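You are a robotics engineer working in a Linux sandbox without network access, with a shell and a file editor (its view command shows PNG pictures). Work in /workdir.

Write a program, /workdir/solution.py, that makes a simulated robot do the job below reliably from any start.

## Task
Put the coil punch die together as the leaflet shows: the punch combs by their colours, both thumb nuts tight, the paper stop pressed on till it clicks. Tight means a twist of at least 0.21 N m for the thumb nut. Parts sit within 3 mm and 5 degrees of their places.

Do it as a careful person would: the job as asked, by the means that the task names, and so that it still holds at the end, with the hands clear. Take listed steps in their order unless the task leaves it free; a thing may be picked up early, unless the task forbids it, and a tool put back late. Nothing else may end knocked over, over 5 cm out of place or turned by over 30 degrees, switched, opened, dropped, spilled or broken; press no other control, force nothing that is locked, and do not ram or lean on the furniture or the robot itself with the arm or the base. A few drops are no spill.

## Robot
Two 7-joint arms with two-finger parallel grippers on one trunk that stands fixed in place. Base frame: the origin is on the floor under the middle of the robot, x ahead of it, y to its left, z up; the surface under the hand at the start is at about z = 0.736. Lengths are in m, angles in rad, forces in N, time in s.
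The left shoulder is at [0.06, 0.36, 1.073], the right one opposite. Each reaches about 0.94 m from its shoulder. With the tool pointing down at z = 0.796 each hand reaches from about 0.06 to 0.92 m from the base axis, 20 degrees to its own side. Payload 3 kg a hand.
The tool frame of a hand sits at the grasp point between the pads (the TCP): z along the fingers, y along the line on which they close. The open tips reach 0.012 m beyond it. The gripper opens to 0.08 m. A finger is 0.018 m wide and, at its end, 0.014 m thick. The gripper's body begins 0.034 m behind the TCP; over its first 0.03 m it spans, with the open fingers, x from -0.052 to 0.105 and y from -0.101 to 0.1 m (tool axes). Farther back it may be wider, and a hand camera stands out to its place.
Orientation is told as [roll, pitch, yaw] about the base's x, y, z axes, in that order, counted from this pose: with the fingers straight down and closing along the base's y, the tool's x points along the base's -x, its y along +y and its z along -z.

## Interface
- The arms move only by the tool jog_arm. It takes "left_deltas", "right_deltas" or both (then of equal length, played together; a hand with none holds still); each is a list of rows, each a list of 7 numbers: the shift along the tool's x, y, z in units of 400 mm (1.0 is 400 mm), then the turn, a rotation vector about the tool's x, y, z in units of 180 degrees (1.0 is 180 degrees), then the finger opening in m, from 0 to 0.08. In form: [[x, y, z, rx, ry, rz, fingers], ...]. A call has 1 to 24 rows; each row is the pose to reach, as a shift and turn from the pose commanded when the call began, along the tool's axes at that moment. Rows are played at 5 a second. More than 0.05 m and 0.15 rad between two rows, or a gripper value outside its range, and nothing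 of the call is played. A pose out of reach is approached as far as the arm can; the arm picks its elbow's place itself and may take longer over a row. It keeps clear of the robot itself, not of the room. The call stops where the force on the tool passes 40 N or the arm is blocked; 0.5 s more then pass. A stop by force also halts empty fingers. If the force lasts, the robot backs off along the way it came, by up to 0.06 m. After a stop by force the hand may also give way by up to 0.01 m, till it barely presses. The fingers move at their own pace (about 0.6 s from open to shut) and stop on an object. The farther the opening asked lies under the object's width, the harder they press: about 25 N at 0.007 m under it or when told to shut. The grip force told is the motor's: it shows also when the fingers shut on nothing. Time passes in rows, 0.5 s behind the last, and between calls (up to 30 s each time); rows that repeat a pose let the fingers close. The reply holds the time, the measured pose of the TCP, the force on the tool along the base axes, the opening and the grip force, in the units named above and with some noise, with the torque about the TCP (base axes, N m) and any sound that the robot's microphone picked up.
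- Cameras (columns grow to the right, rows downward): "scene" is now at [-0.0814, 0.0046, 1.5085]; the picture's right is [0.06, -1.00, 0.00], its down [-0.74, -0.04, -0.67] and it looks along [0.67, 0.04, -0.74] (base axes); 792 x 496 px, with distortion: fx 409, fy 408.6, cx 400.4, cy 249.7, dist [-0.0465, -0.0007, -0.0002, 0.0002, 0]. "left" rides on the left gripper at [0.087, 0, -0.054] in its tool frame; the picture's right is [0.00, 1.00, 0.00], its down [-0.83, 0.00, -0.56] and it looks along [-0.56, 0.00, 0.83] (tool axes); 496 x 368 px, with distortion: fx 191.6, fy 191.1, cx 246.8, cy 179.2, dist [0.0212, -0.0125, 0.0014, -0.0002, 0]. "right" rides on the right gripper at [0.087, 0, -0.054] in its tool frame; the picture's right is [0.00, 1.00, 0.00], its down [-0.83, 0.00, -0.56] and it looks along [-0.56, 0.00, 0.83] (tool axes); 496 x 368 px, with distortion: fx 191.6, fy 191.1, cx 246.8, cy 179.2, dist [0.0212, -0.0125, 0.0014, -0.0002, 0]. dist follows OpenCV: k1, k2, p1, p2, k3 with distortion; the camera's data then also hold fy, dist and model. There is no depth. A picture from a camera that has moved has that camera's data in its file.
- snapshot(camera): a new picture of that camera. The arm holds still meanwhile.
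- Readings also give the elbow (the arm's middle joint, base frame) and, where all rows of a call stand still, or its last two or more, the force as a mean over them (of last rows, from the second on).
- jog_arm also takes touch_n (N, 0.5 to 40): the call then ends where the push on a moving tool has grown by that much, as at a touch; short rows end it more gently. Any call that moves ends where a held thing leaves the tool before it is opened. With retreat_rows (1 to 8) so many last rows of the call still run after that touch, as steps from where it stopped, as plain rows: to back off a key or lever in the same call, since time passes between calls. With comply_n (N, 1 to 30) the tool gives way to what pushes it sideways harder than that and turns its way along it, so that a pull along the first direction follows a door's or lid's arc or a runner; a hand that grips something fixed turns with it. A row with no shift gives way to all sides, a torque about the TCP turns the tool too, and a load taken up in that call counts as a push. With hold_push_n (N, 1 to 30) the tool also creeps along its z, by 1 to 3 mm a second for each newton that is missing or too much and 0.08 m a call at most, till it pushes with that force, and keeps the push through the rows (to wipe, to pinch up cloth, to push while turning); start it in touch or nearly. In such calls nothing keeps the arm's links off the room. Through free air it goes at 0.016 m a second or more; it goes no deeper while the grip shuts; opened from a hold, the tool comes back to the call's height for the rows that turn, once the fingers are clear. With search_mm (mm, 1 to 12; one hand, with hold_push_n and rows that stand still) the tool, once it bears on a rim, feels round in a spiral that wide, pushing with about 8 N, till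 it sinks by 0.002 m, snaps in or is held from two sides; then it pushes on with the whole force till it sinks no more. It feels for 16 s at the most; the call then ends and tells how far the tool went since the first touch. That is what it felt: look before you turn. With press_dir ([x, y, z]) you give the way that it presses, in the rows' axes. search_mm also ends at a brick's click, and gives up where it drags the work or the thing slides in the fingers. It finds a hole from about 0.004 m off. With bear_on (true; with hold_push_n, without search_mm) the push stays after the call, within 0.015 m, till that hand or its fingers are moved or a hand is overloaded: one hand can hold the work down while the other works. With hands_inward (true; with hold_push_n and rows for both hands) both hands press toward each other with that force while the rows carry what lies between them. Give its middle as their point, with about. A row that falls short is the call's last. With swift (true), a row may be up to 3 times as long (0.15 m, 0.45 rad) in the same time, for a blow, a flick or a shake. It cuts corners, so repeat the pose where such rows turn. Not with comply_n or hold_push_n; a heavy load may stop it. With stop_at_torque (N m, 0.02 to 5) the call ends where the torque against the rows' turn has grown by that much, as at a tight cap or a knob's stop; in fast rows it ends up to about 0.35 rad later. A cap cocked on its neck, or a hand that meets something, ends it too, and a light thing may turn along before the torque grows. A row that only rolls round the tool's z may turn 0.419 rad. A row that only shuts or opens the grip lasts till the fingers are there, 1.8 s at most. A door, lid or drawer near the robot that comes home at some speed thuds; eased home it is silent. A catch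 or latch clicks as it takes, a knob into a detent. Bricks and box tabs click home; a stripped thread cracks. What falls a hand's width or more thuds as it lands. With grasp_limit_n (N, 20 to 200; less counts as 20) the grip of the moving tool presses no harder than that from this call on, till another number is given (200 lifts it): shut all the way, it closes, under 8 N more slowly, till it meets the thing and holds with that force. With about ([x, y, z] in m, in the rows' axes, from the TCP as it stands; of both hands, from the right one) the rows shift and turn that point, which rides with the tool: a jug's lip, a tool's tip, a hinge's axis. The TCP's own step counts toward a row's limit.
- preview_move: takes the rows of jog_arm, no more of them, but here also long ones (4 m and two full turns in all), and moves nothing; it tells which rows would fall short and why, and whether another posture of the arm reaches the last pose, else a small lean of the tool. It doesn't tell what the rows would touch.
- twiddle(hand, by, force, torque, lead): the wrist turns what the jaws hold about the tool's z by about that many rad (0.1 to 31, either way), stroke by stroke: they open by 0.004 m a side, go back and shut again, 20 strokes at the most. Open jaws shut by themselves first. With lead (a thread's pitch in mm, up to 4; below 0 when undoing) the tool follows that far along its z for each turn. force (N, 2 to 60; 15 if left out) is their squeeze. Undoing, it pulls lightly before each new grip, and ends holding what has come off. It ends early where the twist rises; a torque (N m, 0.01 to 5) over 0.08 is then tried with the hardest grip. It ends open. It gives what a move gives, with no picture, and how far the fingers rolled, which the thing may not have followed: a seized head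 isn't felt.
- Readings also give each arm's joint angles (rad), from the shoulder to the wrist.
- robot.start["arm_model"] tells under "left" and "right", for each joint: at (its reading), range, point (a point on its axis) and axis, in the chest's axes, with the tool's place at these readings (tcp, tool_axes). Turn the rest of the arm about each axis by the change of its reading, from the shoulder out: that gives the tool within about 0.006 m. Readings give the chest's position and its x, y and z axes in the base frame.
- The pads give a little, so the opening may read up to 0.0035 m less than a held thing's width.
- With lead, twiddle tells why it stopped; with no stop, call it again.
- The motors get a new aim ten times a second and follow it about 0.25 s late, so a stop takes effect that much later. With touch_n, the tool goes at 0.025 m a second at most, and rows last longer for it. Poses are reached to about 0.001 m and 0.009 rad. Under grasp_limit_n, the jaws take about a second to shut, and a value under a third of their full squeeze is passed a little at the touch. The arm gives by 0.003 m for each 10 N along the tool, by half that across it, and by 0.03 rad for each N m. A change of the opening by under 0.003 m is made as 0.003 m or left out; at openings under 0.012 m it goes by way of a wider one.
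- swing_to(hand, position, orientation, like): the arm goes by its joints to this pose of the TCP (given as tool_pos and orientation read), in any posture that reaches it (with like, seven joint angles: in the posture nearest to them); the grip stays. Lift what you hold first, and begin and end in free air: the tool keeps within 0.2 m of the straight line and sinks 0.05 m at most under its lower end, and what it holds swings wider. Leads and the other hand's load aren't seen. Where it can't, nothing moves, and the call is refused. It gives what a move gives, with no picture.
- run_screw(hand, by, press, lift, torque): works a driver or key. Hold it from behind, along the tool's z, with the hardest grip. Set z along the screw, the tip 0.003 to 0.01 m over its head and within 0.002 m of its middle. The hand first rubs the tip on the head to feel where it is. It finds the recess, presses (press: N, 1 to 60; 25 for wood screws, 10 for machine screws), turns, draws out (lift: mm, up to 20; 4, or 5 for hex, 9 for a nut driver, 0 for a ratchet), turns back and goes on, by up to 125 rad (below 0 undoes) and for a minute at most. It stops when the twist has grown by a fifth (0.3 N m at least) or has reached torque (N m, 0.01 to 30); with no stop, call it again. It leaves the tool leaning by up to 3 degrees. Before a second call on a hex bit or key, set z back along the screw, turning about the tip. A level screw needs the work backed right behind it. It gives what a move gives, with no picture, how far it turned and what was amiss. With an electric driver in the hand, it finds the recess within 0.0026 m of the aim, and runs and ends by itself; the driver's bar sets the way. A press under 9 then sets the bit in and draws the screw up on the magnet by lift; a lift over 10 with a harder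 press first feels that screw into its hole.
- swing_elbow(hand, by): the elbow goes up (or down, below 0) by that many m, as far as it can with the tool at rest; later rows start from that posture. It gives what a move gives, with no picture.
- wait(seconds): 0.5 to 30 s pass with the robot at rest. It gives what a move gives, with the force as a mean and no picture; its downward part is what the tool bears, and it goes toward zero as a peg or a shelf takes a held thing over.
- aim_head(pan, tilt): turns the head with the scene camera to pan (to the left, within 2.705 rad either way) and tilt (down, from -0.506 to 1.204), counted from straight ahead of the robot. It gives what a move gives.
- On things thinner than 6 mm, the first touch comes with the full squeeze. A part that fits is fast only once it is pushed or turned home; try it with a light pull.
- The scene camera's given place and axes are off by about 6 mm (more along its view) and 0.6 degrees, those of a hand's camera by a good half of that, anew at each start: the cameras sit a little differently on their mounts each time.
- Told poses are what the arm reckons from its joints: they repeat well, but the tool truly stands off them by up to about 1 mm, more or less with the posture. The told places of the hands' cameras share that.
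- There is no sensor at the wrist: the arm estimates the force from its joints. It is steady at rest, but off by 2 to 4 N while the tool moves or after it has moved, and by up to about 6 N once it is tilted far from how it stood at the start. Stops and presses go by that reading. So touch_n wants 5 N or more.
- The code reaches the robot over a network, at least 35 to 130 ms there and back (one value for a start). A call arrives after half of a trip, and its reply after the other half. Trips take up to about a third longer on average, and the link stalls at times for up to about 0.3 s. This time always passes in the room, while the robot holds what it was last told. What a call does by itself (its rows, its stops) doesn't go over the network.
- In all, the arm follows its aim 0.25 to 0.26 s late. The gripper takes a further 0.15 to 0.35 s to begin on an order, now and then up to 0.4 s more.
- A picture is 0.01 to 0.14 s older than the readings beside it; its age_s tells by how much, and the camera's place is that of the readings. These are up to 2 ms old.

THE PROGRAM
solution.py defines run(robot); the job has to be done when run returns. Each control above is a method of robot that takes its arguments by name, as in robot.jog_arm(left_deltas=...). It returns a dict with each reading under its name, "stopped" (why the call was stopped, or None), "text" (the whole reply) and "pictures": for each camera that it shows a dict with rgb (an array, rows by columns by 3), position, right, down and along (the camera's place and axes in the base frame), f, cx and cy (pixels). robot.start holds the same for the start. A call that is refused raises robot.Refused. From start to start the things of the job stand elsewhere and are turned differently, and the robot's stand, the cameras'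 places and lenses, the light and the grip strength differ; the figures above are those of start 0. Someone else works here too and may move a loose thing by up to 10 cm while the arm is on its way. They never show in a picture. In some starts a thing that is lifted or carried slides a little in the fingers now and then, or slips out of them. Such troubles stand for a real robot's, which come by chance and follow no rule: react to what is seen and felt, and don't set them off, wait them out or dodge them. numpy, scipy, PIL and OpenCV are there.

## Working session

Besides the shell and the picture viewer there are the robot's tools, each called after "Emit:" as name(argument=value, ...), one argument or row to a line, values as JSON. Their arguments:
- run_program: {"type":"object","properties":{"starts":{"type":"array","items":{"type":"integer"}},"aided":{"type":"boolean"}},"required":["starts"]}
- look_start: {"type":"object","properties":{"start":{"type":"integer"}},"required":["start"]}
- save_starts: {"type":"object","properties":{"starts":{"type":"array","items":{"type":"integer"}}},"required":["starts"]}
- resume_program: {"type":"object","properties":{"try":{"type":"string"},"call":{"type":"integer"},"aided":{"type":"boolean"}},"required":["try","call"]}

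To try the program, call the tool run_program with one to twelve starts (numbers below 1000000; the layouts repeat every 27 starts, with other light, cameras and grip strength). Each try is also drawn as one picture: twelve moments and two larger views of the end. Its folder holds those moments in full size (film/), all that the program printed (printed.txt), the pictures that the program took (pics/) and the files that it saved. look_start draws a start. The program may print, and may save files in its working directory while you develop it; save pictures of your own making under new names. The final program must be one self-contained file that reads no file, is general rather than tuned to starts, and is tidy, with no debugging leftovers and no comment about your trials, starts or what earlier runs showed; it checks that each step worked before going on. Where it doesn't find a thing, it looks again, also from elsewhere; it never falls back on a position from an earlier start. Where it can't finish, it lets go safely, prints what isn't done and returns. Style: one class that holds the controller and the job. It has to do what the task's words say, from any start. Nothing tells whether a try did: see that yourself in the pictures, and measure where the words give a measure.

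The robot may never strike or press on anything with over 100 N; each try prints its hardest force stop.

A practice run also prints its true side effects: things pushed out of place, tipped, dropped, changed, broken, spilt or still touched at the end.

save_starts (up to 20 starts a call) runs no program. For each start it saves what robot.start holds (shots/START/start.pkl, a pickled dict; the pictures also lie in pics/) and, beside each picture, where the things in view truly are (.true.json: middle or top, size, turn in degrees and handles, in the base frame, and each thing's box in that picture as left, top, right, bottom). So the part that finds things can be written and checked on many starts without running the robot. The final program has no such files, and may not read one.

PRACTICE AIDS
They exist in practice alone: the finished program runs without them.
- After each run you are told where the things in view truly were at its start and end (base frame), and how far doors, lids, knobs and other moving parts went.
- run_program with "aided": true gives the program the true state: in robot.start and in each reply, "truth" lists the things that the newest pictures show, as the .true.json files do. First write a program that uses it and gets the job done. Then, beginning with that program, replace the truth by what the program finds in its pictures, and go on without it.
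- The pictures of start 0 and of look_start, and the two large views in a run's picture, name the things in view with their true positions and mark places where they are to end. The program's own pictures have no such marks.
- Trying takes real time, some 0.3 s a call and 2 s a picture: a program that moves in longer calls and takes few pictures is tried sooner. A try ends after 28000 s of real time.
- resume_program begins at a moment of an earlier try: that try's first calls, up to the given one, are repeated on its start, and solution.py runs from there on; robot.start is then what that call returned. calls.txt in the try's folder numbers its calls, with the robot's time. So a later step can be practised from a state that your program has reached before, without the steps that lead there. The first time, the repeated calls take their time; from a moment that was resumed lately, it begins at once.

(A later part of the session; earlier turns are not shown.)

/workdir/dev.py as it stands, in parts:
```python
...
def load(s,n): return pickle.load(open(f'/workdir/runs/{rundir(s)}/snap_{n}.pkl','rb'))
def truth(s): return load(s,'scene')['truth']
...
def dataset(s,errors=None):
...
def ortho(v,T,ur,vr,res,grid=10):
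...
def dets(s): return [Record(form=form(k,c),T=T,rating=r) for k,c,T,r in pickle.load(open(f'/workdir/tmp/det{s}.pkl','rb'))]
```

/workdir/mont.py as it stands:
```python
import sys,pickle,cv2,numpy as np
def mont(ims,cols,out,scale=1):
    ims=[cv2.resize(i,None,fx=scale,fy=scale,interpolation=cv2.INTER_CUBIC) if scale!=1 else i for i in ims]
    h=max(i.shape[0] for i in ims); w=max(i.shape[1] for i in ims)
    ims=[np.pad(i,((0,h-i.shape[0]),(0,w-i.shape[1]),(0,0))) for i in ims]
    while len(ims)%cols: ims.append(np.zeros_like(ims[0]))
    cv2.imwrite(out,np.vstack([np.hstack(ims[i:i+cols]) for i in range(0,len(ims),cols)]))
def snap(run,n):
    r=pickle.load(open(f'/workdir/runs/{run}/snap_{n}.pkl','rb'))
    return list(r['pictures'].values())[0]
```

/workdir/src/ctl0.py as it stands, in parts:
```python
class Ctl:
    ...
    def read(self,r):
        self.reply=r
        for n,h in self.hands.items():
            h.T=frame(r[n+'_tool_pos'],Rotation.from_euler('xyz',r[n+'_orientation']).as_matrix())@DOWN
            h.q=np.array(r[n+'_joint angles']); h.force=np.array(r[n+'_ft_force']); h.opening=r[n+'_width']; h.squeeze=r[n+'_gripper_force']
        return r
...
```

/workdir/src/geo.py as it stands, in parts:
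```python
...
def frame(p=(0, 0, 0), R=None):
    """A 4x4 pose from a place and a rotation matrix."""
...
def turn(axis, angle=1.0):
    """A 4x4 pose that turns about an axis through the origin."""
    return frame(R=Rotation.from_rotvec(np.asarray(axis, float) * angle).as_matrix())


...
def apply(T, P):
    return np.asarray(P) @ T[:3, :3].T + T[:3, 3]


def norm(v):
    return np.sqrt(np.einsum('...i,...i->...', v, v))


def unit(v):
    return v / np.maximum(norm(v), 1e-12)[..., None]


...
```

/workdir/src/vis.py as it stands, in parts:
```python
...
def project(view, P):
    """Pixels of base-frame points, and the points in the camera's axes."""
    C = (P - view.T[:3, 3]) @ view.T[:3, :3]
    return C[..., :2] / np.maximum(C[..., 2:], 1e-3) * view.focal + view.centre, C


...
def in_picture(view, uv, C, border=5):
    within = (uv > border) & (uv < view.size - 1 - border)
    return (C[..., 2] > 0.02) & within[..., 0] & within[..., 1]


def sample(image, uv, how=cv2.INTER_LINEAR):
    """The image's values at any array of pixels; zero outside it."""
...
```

```bash
cd /workdir; cat dev.py; cat tmp/d2.py; cat tmp/d5.py; cat solution.py
```

```text
import pickle,glob,json,sys,os,time
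for f in ('geo','vis','kin','parts','find','plan','job'):
    if os.path.exists(f'/workdir/src/{f}.py'): exec(compile(open(f'/workdir/src/{f}.py').read(),f'/workdir/src/{f}.py','exec'))
np.set_printoptions(precision=3,suppress=True,linewidth=180)
cv2.setNumThreads(1)
sys.path.insert(0,'/workdir')
from mont import mont
NONE=np.zeros((0,16))
def at(x,y,z,yaw): return frame(np.array([x,y,z])*MM)@turn(Z,np.radians(yaw))
def rundir(s): return '%03d_start%d'%(11+s//9,s)
def load(s,n): return pickle.load(open(f'/workdir/runs/{rundir(s)}/snap_{n}.pkl','rb'))
def truth(s): return load(s,'scene')['truth']
def layout(s):
    d=[t for t in truth(s) if t['name']=='die plate'][0]
    return frame([*d['centre'][:2],d['centre'][2]-.027])@turn(Z,np.radians(d['yaw']+90))
def dataset(s,errors=None):
    st=pickle.load(open(f'/workdir/shots/{s}/start.pkl','rb'))
    chest=frame(st['chest position'],np.array(st['chest axes']).T)
    arms={n:make_arm(st['arm_model'][n],chest) for n in('left','right')}
    cams={n:Record(name=n,error=np.eye(4) if errors is None else errors[n]) for n in('left','right','scene')}
    out={}
    for n in ['r%d'%i for i in range(7)]+['l%d'%i for i in range(6)]+['scene']:
        if not os.path.exists(f'/workdir/runs/{rundir(s)}/snap_{n}.pkl'): continue
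        r=load(s,n); cam,p=list(r['pictures'].items())[0]; S=r.get('state')
        rob=NONE if S is None else np.vstack([arm_solids(arms[h],np.array(S[h+'_joint angles']),frame(S[h+'_tool_pos'],Rotation.from_euler('xyz',S[h+'_orientation']).as_matrix())@DOWN,S[h+'_width']) for h in arms])
        out[n]=make_view(p,cams[cam],rob)
    return out,cams
def pic(v): return np.clip(v.rgb[...,::-1]*165,0,255).astype(np.uint8)
def draw(v,items,k=4,pad=12,flip=True,others=NONE,size=None):
    pts=[project(v,apply(T,seen_edges(form,T,v,others)[0]))[0] for form,T in items]
    pts=np.vstack(pts)
    if not len(pts): return np.zeros((10,10,3),np.uint8)
    lo=np.maximum(pts.min(0)-pad,0).astype(int); hi=(pts.max(0)+pad).astype(int)
    c=np.ascontiguousarray(pic(v)[lo[1]:hi[1],lo[0]:hi[0]])
    if size: k=size/max(c.shape[:2])
    im=cv2.resize(c,None,fx=k,fy=k,interpolation=cv2.INTER_CUBIC)
    for q in np.round((pts-lo+.5)*k-.5).astype(int):
        im[max(q[1],0):q[1]+2,max(q[0],0):q[0]+2]=(255,0,255)
    return im[::-1,::-1].copy() if flip and v.camera.name!='scene' else im
def ortho(v,T,ur,vr,res,grid=10):
    u=np.arange(ur[0],ur[1],res); w=np.arange(vr[1],vr[0],-res)
    P=apply(T,np.stack([*np.meshgrid(u,w),np.zeros((len(w),len(u)))],-1)*MM)
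    im=np.ascontiguousarray(sample(np.ascontiguousarray(pic(v)),project(v,P)[0],cv2.INTER_CUBIC))
    if grid:
        for k in range(int(np.ceil(ur[0]/grid)),int(ur[1]/grid)+1):
            c=int(round((k*grid-ur[0])/res))
            if c<im.shape[1]: im[::5,c]=(0,255,255); k%2 or cv2.putText(im,str(k*grid),(c+1,10),0,.35,(0,0,255))
        for k in range(int(np.ceil(vr[0]/grid)),int(vr[1]/grid)+1):
            c=int(round((vr[1]-k*grid)/res))
            if c<im.shape[0]: im[c,::5]=(0,255,255); k%2 or cv2.putText(im,str(k*grid),(0,c-1),0,.35,(0,0,255))
    return im
def pfit(build,x0,sets,reaches=(3,2,2,1.5,1.5)):
    """build(x)->form ; sets: list of (T,views,others); fits the dims x with all poses free"""
    from scipy.spatial import cKDTree
    x=dict(x0); keys=list(x); Ts=[s[0] for s in sets]
    for reach in reaches:
        f=build(x); alt=[build({**x,k:x[k]+1e-3}) for k in keys]; n=len(keys)
        dP=[]
        for a in alt:
            dd,j=cKDTree(a.edges[:,:9]).query(f.edges[:,:9]); dP.append((a.edges[j,:3]-f.edges[:,:3])/1e-3*(dd<1e-4)[:,None])
        tree=cKDTree(f.edges[:,:6]); rows=[]
        for i,(_,views,others) in enumerate(sets):
            T=Ts[i]
            for v in views:
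                P,D,W=seen_edges(f,T,v,others)
                if not len(P): continue
                j=tree.query(np.c_[P,D])[1]; Pw=apply(T,P); uv,nn,g=edge_normals(v,Pw,D@T[:3,:3].T); s,c=find_edges(v,uv,nn,reach)
                J=np.zeros((len(P),n+6*len(sets))); J[:,:n]=np.array([((d[j]@T[:3,:3].T)*g).sum(1) for d in dP]).T
                J[:,n+6*i:n+6*i+6]=np.c_[g*MM,np.cross(Pw-T[:3,3],g)*.01]; rows.append((J,s,c*W))
        A,b,w=(np.concatenate(r) for r in zip(*rows)); d=np.zeros(A.shape[1])
        for it in range(4):
            ww=w/(1+((b-A@d)/(reach*.3 if it else reach))**2)**2
            d=np.linalg.solve(A.T@(A*ww[:,None])+.3*np.eye(A.shape[1]),A.T@(ww*b))
        for k,dk in zip(keys,d): x[k]+=dk
        Ts=[nudged(T,d[n+6*i:n+6*i+6]*[MM,MM,MM,.01,.01,.01]) for i,T in enumerate(Ts)]
    print('n',len(b),'med|r|',np.median(np.abs((b-A@d)[w>.5])).round(3),{k:round(float(x[k]),2) for k in keys})
    return x,Ts
FORM={'chip pan':PAN,'die plate':DIE_PLATE,'guide plate':GUIDE_PLATE,'top bar':TOP_BAR,'spacer ring':RING,'pillar sleeve':SLEEVE,'thumb nut':NUT}
def formof(t): return FORM.get(t['name']) or COMBS[{41:'blue',43:'yellow',45:'red'}[round(t['size'][2]*1000)]]
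def labels():
    L={**pickle.load(open('/workdir/tmp/lab0.pkl','rb')),**pickle.load(open('/workdir/tmp/lab1.pkl','rb'))}
    return {s:[Record(name=n,form=FORM.get(n) or COMBS[c],T=T,a=a) for n,c,T,a in l] for s,l in L.items()}
ALL=[SHOE,LEAFLET,BOARD,RACK,DIE_PLATE,GUIDE_PLATE,TOP_BAR,PAN,*COMBS.values(),SLEEVE,RING,STOP,NUT]
def form(k,c): return [f for f in ALL if f.kind==k and f.colour==c][0]
def dets(s): return [Record(form=form(k,c),T=T,rating=r) for k,c,T,r in pickle.load(open(f'/workdir/tmp/det{s}.pkl','rb'))]
exec(open('/workdir/dev.py').read())
big=pickle.load(open('tmp/big.pkl','rb')); L=labels()
REG0=np.array([[.3,-.55],[1.1,-.55],[1.1,.75],[.3,.75]])
def turnerr(t,T):
    if t.form.kind in('ring','sleeve'): return np.degrees(np.arccos(min(1,abs(t.T[:3,2]@T[:3,2]))))
    if t.form.kind=='nut': return np.degrees(np.arccos(min(1,t.T[:3,2]@T[:3,2])))
    fl=[np.eye(4),turn(Z,np.pi)]+([turn(X,np.pi),turn(Y,np.pi)] if t.form.kind=='plate' else [])
    return min(np.degrees(norm(offset(t.T@f,T)[3:])) for f in fl)
S=[int(a) for a in sys.argv[2:]] or range(27); res={}
for s in S[int(sys.argv[1])::2]:
    V,cams=dataset(s,big[s]['E']); t0=time.time(); known=[]; line=''; vs=list(V.values()); z=big[s]['T']['shoe'][2,3]; low=1; high=0
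    REG=REG0
    for f in (SHOE,LEAFLET,BOARD):
        c=detect(f,1,vs,known,z,REG); known.append(c[0]); T=big[s]['T'][f.kind]
        if (f is not LEAFLET and (norm((c[0].T-T)[:2,3])>.004 or turnerr(c[0],T)>2)) or c[0].rating<.5: line+=' | %s %.0f %.0f r%.2f'%(f.kind,norm((c[0].T-T)[:2,3])*1000,turnerr(c[0],T),c[0].rating)
    g,b=bare_table(vs,known,z,REG); REG=table_outline(g,b,known[0].T[:3,3]); im=cv2.polylines(np.uint8(b)*128,[np.int32((REG-g[0,0])[:,::-1]/.005)],True,255); cv2.imwrite(f'tmp/tab{s}.png',im)
    t1=time.time()
    for f,n in ((DIE_PLATE,1),(GUIDE_PLATE,1),(TOP_BAR,1),(PAN,1),(RACK,1),(COMBS['blue'],2),(COMBS['red'],1),(COMBS['yellow'],2),(SLEEVE,2),(RING,2),(STOP,1),(NUT,2)):
        c=detect(f,n,vs,known,z,REG); known+=c[:n]
        if len(c)>n and c[n].rating>.45: line+=' | (%s false %.2f)'%(f.kind,c[n].rating)
        if len(c)<n: line+=' | %s %s MISSING'%(f.kind,f.colour)
        for t in c[:n]:
            if f is STOP: line+=' | stop %.2f'%t.rating if t.rating<.5 else ''; continue
            l=min([l for l in L[s] if l.form is f] or [Record(T=big[s]['T']['rack'])],key=lambda l:norm((l.T-t.T)[:3,3])); e=norm((l.T-t.T)[:3,3])*1000
            if e>2 or turnerr(t,l.T)>8 or t.rating<.4: line+=' | %s %s %.0fmm %.0fdeg r%.2f'%(f.kind,f.colour,e,turnerr(t,l.T),t.rating)
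    print(s,'%.0f+%.0fs'%(t1-t0,time.time()-t1),line,flush=True)
    pickle.dump([(t.form.kind,t.form.colour,t.T,t.rating) for t in known],open(f'tmp/det{s}.pkl','wb'))
exec(open('/workdir/dev.py').read())
big=pickle.load(open('tmp/big.pkl','rb')); L=labels(); ims=[]
for spec in sys.argv[1:]:
    s,kind,col=spec.split(','); s=int(s); f=form(kind,col); D=dets(s)
    V,_=dataset(s,big[s]['E']); fix=[t for t in D if t.form.kind in FIXTURES]
    c=[t for t in D if t.form is f]
    if f is STOP: l=t=c[0]
    else:
        l=max([l for l in L[s] if l.form is f],key=lambda l:min(norm(offset(l.T,t.T)[:3])*100+1-abs(l.T[:3,2]@t.T[:3,2])+(f.kind=='comb')*(1-abs(l.T[:3,0]@t.T[:3,0])) for t in c)); t=min(c,key=lambda t:norm((t.T-l.T)[:3,3]))
    vs=best_views(list(V.values()),l.T[:3,3],solids_of(fix),5)
    print(spec,'label %.2f det %.2f'%(rating(l,vs,solids_of(fix)),t.rating),len(vs),end=' | ')
    row=[cv2.resize(draw(v,[(f,x.T if norm((x.T-l.T)[:3,3])<.03 else l.T)],size=120,pad=8),(120,120)) for x in (l,t) for v in (vs*3)[:3]]
    ims.append(np.hstack(row))
mont(ims,2,'tmp/a.png')
exec(open('/workdir/dev.py').read())
def run(robot):
    c=Ctl(robot); L,R=c.hands['left'],c.hands['right']
    import builtins,io,contextlib
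    with contextlib.redirect_stdout(io.StringIO()) as log:
        c.swing(L,frame([.35,.62,1.0])@tool(.6)); c.swing(R,frame([.35,-.62,1.0])@tool(-.6))
        c.read(robot.aim_head(pan=0.1,tilt=.85)); c.read(robot.wait(seconds=.5))
        r=robot.snapshot(camera='scene'); pickle.dump(r,open('snap_scene.pkl','wb'))
        tr=r['truth']; d=[t for t in tr if t['name']=='die plate'][0]
        F=frame([*d['centre'][:2],d['centre'][2]-.027])@turn(Z,np.radians(d['yaw']+90))
        def go(h,lst):
            for i,(x,y,yaw,p,dist) in enumerate(lst):
                P=apply(F,[x*MM,y*MM,0])
                for dy,dp in((0,0),(0,-.2),(.4,0),(-.4,0),(.4,-.3),(-.4,-.3)):
                    T=looking(P,tool(yaw+dy,p+dp),dist)
                    if c.solve(h,T) is not None and c.swing(h,T): c.snap(h,h.name[0]+str(i)); break
                else: print('skip',h.name,i,file=sys.stderr)
        go(R,[(70,-450,-1.1,.1,.28),(70,-560,0,0,.28),(-30,-680,0,.45,.25),(-10,-500,1.4,.45,.25),(190,-680,2.6,.55,.25),(190,-500,3.1,.55,.25),(150,-320,3.3,.55,.26)])
        c.swing(R,frame([.45,-.5,1.05])@tool(1.5))
        go(L,[(80,-150,1.1,.1,.28),(80,-50,0,0,.28),(-30,60,0,.45,.25),(-20,-200,-1.4,.45,.25),(190,60,-2.6,.55,.25),(180,-180,-3.2,.55,.25)])
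    print([l for l in log.getvalue().split('\n') if 'refus' in l or 'stop' in l])
```

View /workdir/start0/pics/000_scene.png

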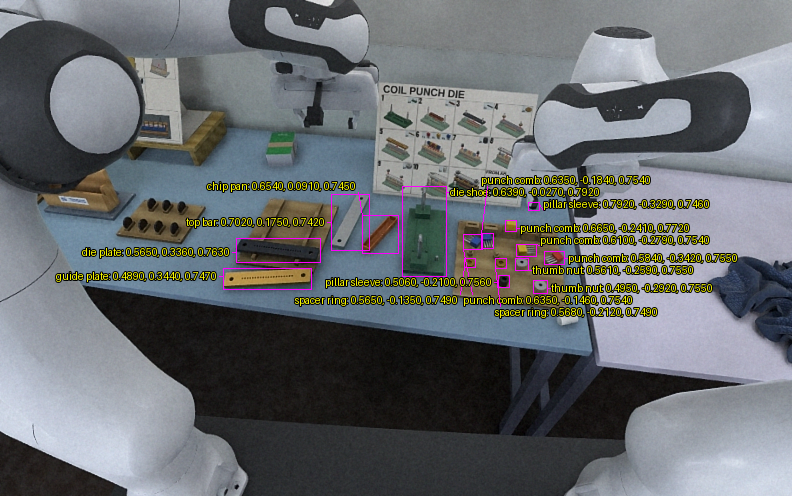

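```bash
cd /workdir; ls runs/004_start0 runs/005_start0 runs/005_start0/pics runs/006_start0 runs/010_start0 | head -90; cat mont.py; python - <<'E'
exec(open('/workdir/dev.py').read())
for t in truth(0): print(t)
E
```

```text
runs/004_start0:
calls.txt
film
film.png
pics
printed.txt
solution.py

runs/005_start0:
calls.txt
film
film.png
pics
printed.txt
snap_00.pkl
snap_01.pkl
snap_02.pkl
snap_03.pkl
snap_10.pkl
snap_11.pkl
snap_12.pkl
snap_13.pkl
snap_20.pkl
snap_21.pkl
snap_22.pkl
snap_23.pkl
snap_all.pkl
snap_scene.pkl
solution.py

runs/005_start0/pics:
000_left.json
000_left.png
000_right.json
000_right.png
000_scene.json
000_scene.png
003_right.json
003_right.png
006_right.json
006_right.png
008_right.json
008_right.png
010_right.json
010_right.png
012_right.json
012_right.png
015_right.json
015_right.png
017_right.json
017_right.png
019_right.json
019_right.png
022_right.json
022_right.png
024_right.json
024_right.png
026_right.json
026_right.png
029_right.json
029_right.png
031_right.json
031_right.png
034_scene.json
034_scene.png

runs/006_start0:
calls.txt
film
film.png
pics
printed.txt
snap_blue.pkl
snap_blue2.pkl
snap_die.pkl
snap_guide.pkl
snap_guide2.pkl
snap_holder.pkl
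snap_holder2.pkl
snap_nut.pkl
snap_nut2.pkl
snap_pil1.pkl
snap_pil2.pkl
snap_ring.pkl
snap_ring2.pkl
snap_scene.pkl
snap_shoe1.pkl
snap_shoe2.pkl
snap_stop.pkl
snap_stop2.pkl
import sys,pickle,cv2,numpy as np
def mont(ims,cols,out,scale=1):
    ims=[cv2.resize(i,None,fx=scale,fy=scale,interpolation=cv2.INTER_CUBIC) if scale!=1 else i for i in ims]
    h=max(i.shape[0] for i in ims); w=max(i.shape[1] for i in ims)
    ims=[np.pad(i,((0,h-i.shape[0]),(0,w-i.shape[1]),(0,0))) for i in ims]
    while len(ims)%cols: ims.append(np.zeros_like(ims[0]))
    cv2.imwrite(out,np.vstack([np.hstack(ims[i:i+cols]) for i in range(0,len(ims),cols)]))
def snap(run,n):
    r=pickle.load(open(f'/workdir/runs/{run}/snap_{n}.pkl','rb'))
    return list(r['pictures'].values())[0]
{'name': 'die shoe', 'centre': [0.639, -0.027, 0.792], 'size': [0.22, 0.1, 0.113], 'yaw': -2.0, 'tilt': 0, 'foot_top_z': [0.736, 0.849]}
{'name': 'chip pan', 'centre': [0.654, 0.091, 0.745], 'size': [0.132, 0.026, 0.018], 'yaw': -29.0, 'tilt': 0, 'foot_top_z': [0.736, 0.754]}
{'name': 'die plate', 'centre': [0.565, 0.336, 0.763], 'size': [0.204, 0.036, 0.01], 'yaw': -96.0, 'tilt': 0, 'foot_top_z': [0.758, 0.768]}
{'name': 'guide plate', 'centre': [0.489, 0.344, 0.747], 'size': [0.204, 0.036, 0.012], 'yaw': -84.0, 'tilt': 8, 'foot_top_z': [0.736, 0.758]}
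{'name': 'top bar', 'centre': [0.702, 0.175, 0.742], 'size': [0.204, 0.036, 0.012], 'yaw': 168.0, 'tilt': 0, 'foot_top_z': [0.736, 0.748]}
{'name': 'punch comb', 'centre': [0.635, -0.146, 0.754], 'size': [0.024, 0.016, 0.041], 'yaw': -36.0, 'tilt': 90, 'foot_top_z': [0.746, 0.762]}
{'name': 'punch comb', 'centre': [0.665, -0.241, 0.772], 'size': [0.024, 0.016, 0.043], 'yaw': -96.0, 'tilt': 0, 'foot_top_z': [0.751, 0.794]}
{'name': 'punch comb', 'centre': [0.584, -0.342, 0.755], 'size': [0.024, 0.016, 0.045], 'yaw': 29.0, 'tilt': 93, 'foot_top_z': [0.746, 0.764]}
{'name': 'punch comb', 'centre': [0.61, -0.279, 0.754], 'size': [0.024, 0.016, 0.043], 'yaw': -175.0, 'tilt': 90, 'foot_top_z': [0.746, 0.762]}
{'name': 'punch comb', 'centre': [0.635, -0.184, 0.754], 'size': [0.024, 0.016, 0.041], 'yaw': 97.0, 'tilt': 90, 'foot_top_z': [0.746, 0.762]}
{'name': 'spacer ring', 'centre': [0.565, -0.135, 0.749], 'size': [0.026, 0.026, 0.006], 'yaw': -84.0, 'tilt': 0, 'foot_top_z': [0.746, 0.752]}
{'name': 'pillar sleeve', 'centre': [0.506, -0.21, 0.756], 'size': [0.022, 0.022, 0.021], 'yaw': 66.0, 'tilt': 0, 'foot_top_z': [0.746, 0.767]}
{'name': 'spacer ring', 'centre': [0.568, -0.212, 0.749], 'size': [0.026, 0.026, 0.006], 'yaw': -96.0, 'tilt': 0, 'foot_top_z': [0.746, 0.752]}
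{'name': 'pillar sleeve', 'centre': [0.792, -0.329, 0.746], 'size': [0.022, 0.022, 0.021], 'yaw': 1.0, 'tilt': 0, 'foot_top_z': [0.736, 0.757]}
{'name': 'thumb nut', 'centre': [0.561, -0.259, 0.755], 'size': [0.03, 0.03, 0.018], 'yaw': -78.0, 'tilt': 0, 'foot_top_z': [0.746, 0.764]}
{'name': 'thumb nut', 'centre': [0.495, -0.292, 0.755], 'size': [0.03, 0.03, 0.018], 'yaw': -155.0, 'tilt': 0, 'foot_top_z': [0.746, 0.764]}
```

```bash
cd /workdir; python - <<'E'
exec(open('/workdir/dev.py').read())
from mont import snap
ims=[snap('005_start0',n)['rgb'][::-1,::-1,::-1] for n in ('00','01','02','03','10','11','12','13','20','21','22','23')]
mont([cv2.resize(i,None,fx=.7,fy=.7) for i in ims],4,'tmp/a.png')
E
```

```text
(no output)
```

View /workdir/tmp/a.png

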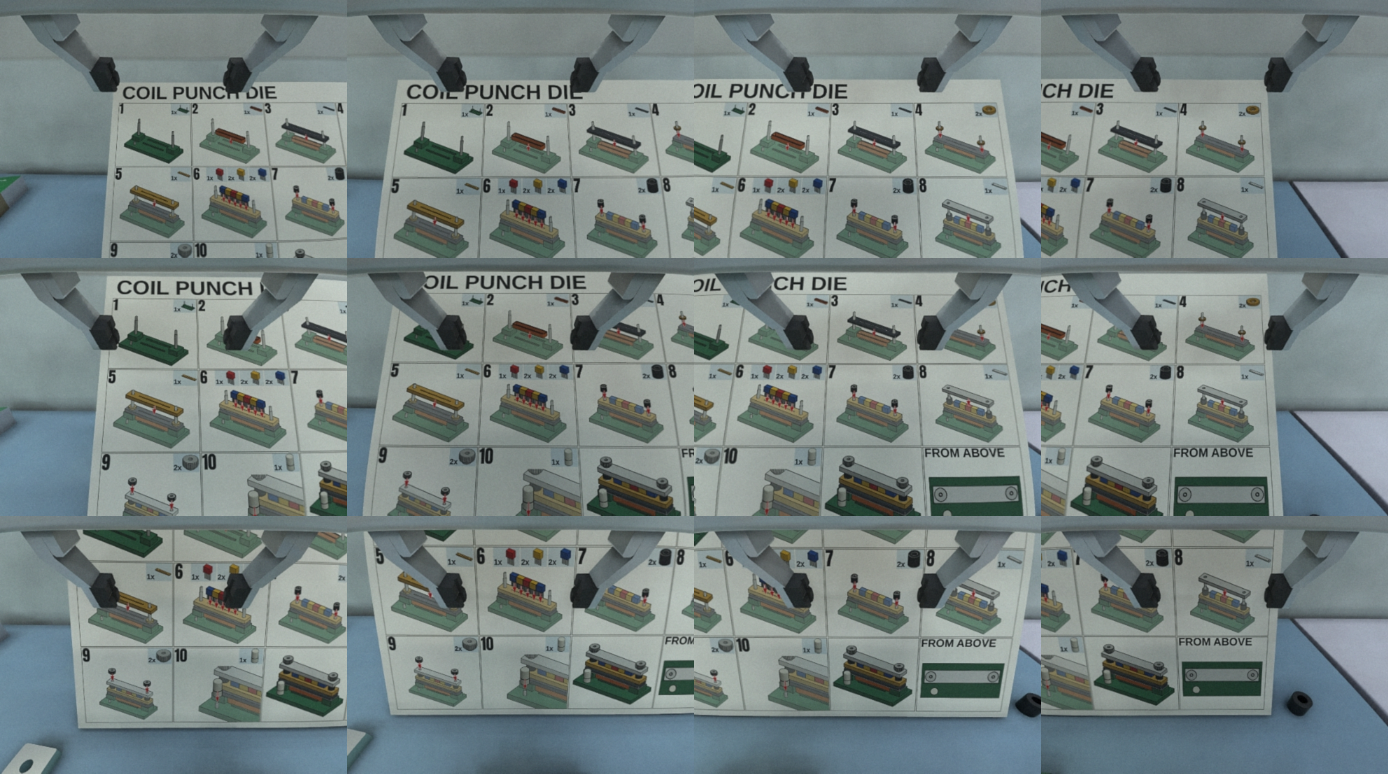

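```bash
cd /workdir; export OMP_NUM_THREADS=1; cat > tmp/e1.py <<'E'
exec(open('/workdir/dev.py').read())
big=pickle.load(open('tmp/big.pkl','rb')); ims=[]
for s in range(27):
    V,_=dataset(s,big[s]['E']); L=[t for t in dets(s) if t.form is LEAFLET][0]
    S=L.T@frame([0,0,.005])@turn(Y,.5)@frame([0,0,.1485])@frame(R=np.array([[0,-1,0],[0,0,1],[-1,0,0]]).T)
    P=apply(S,np.array([[-.05,0,0],[-.08,0,0],[-.02,0,0]]))
    best=[]
    for n,v in V.items():
        uv,C=project(v,P)
        ok=(in_picture(v,uv,C)*sample(v.clear,uv)).min()
        w=norm(uv[1]-uv[2])*ok*abs(unit(P[0]-v.T[:3,3])@S[:3,2])
        best.append((w,n))
    n=max(best)[1]
    ims.append(cv2.putText(ortho(V[n],S,(-110,10),(-35,35),.6,0),f'{s} {n}',(2,12),0,.45,(0,0,255)))
mont(ims,7,'tmp/a.png')
E
python tmp/e1.py
```

```text
(no output)
```

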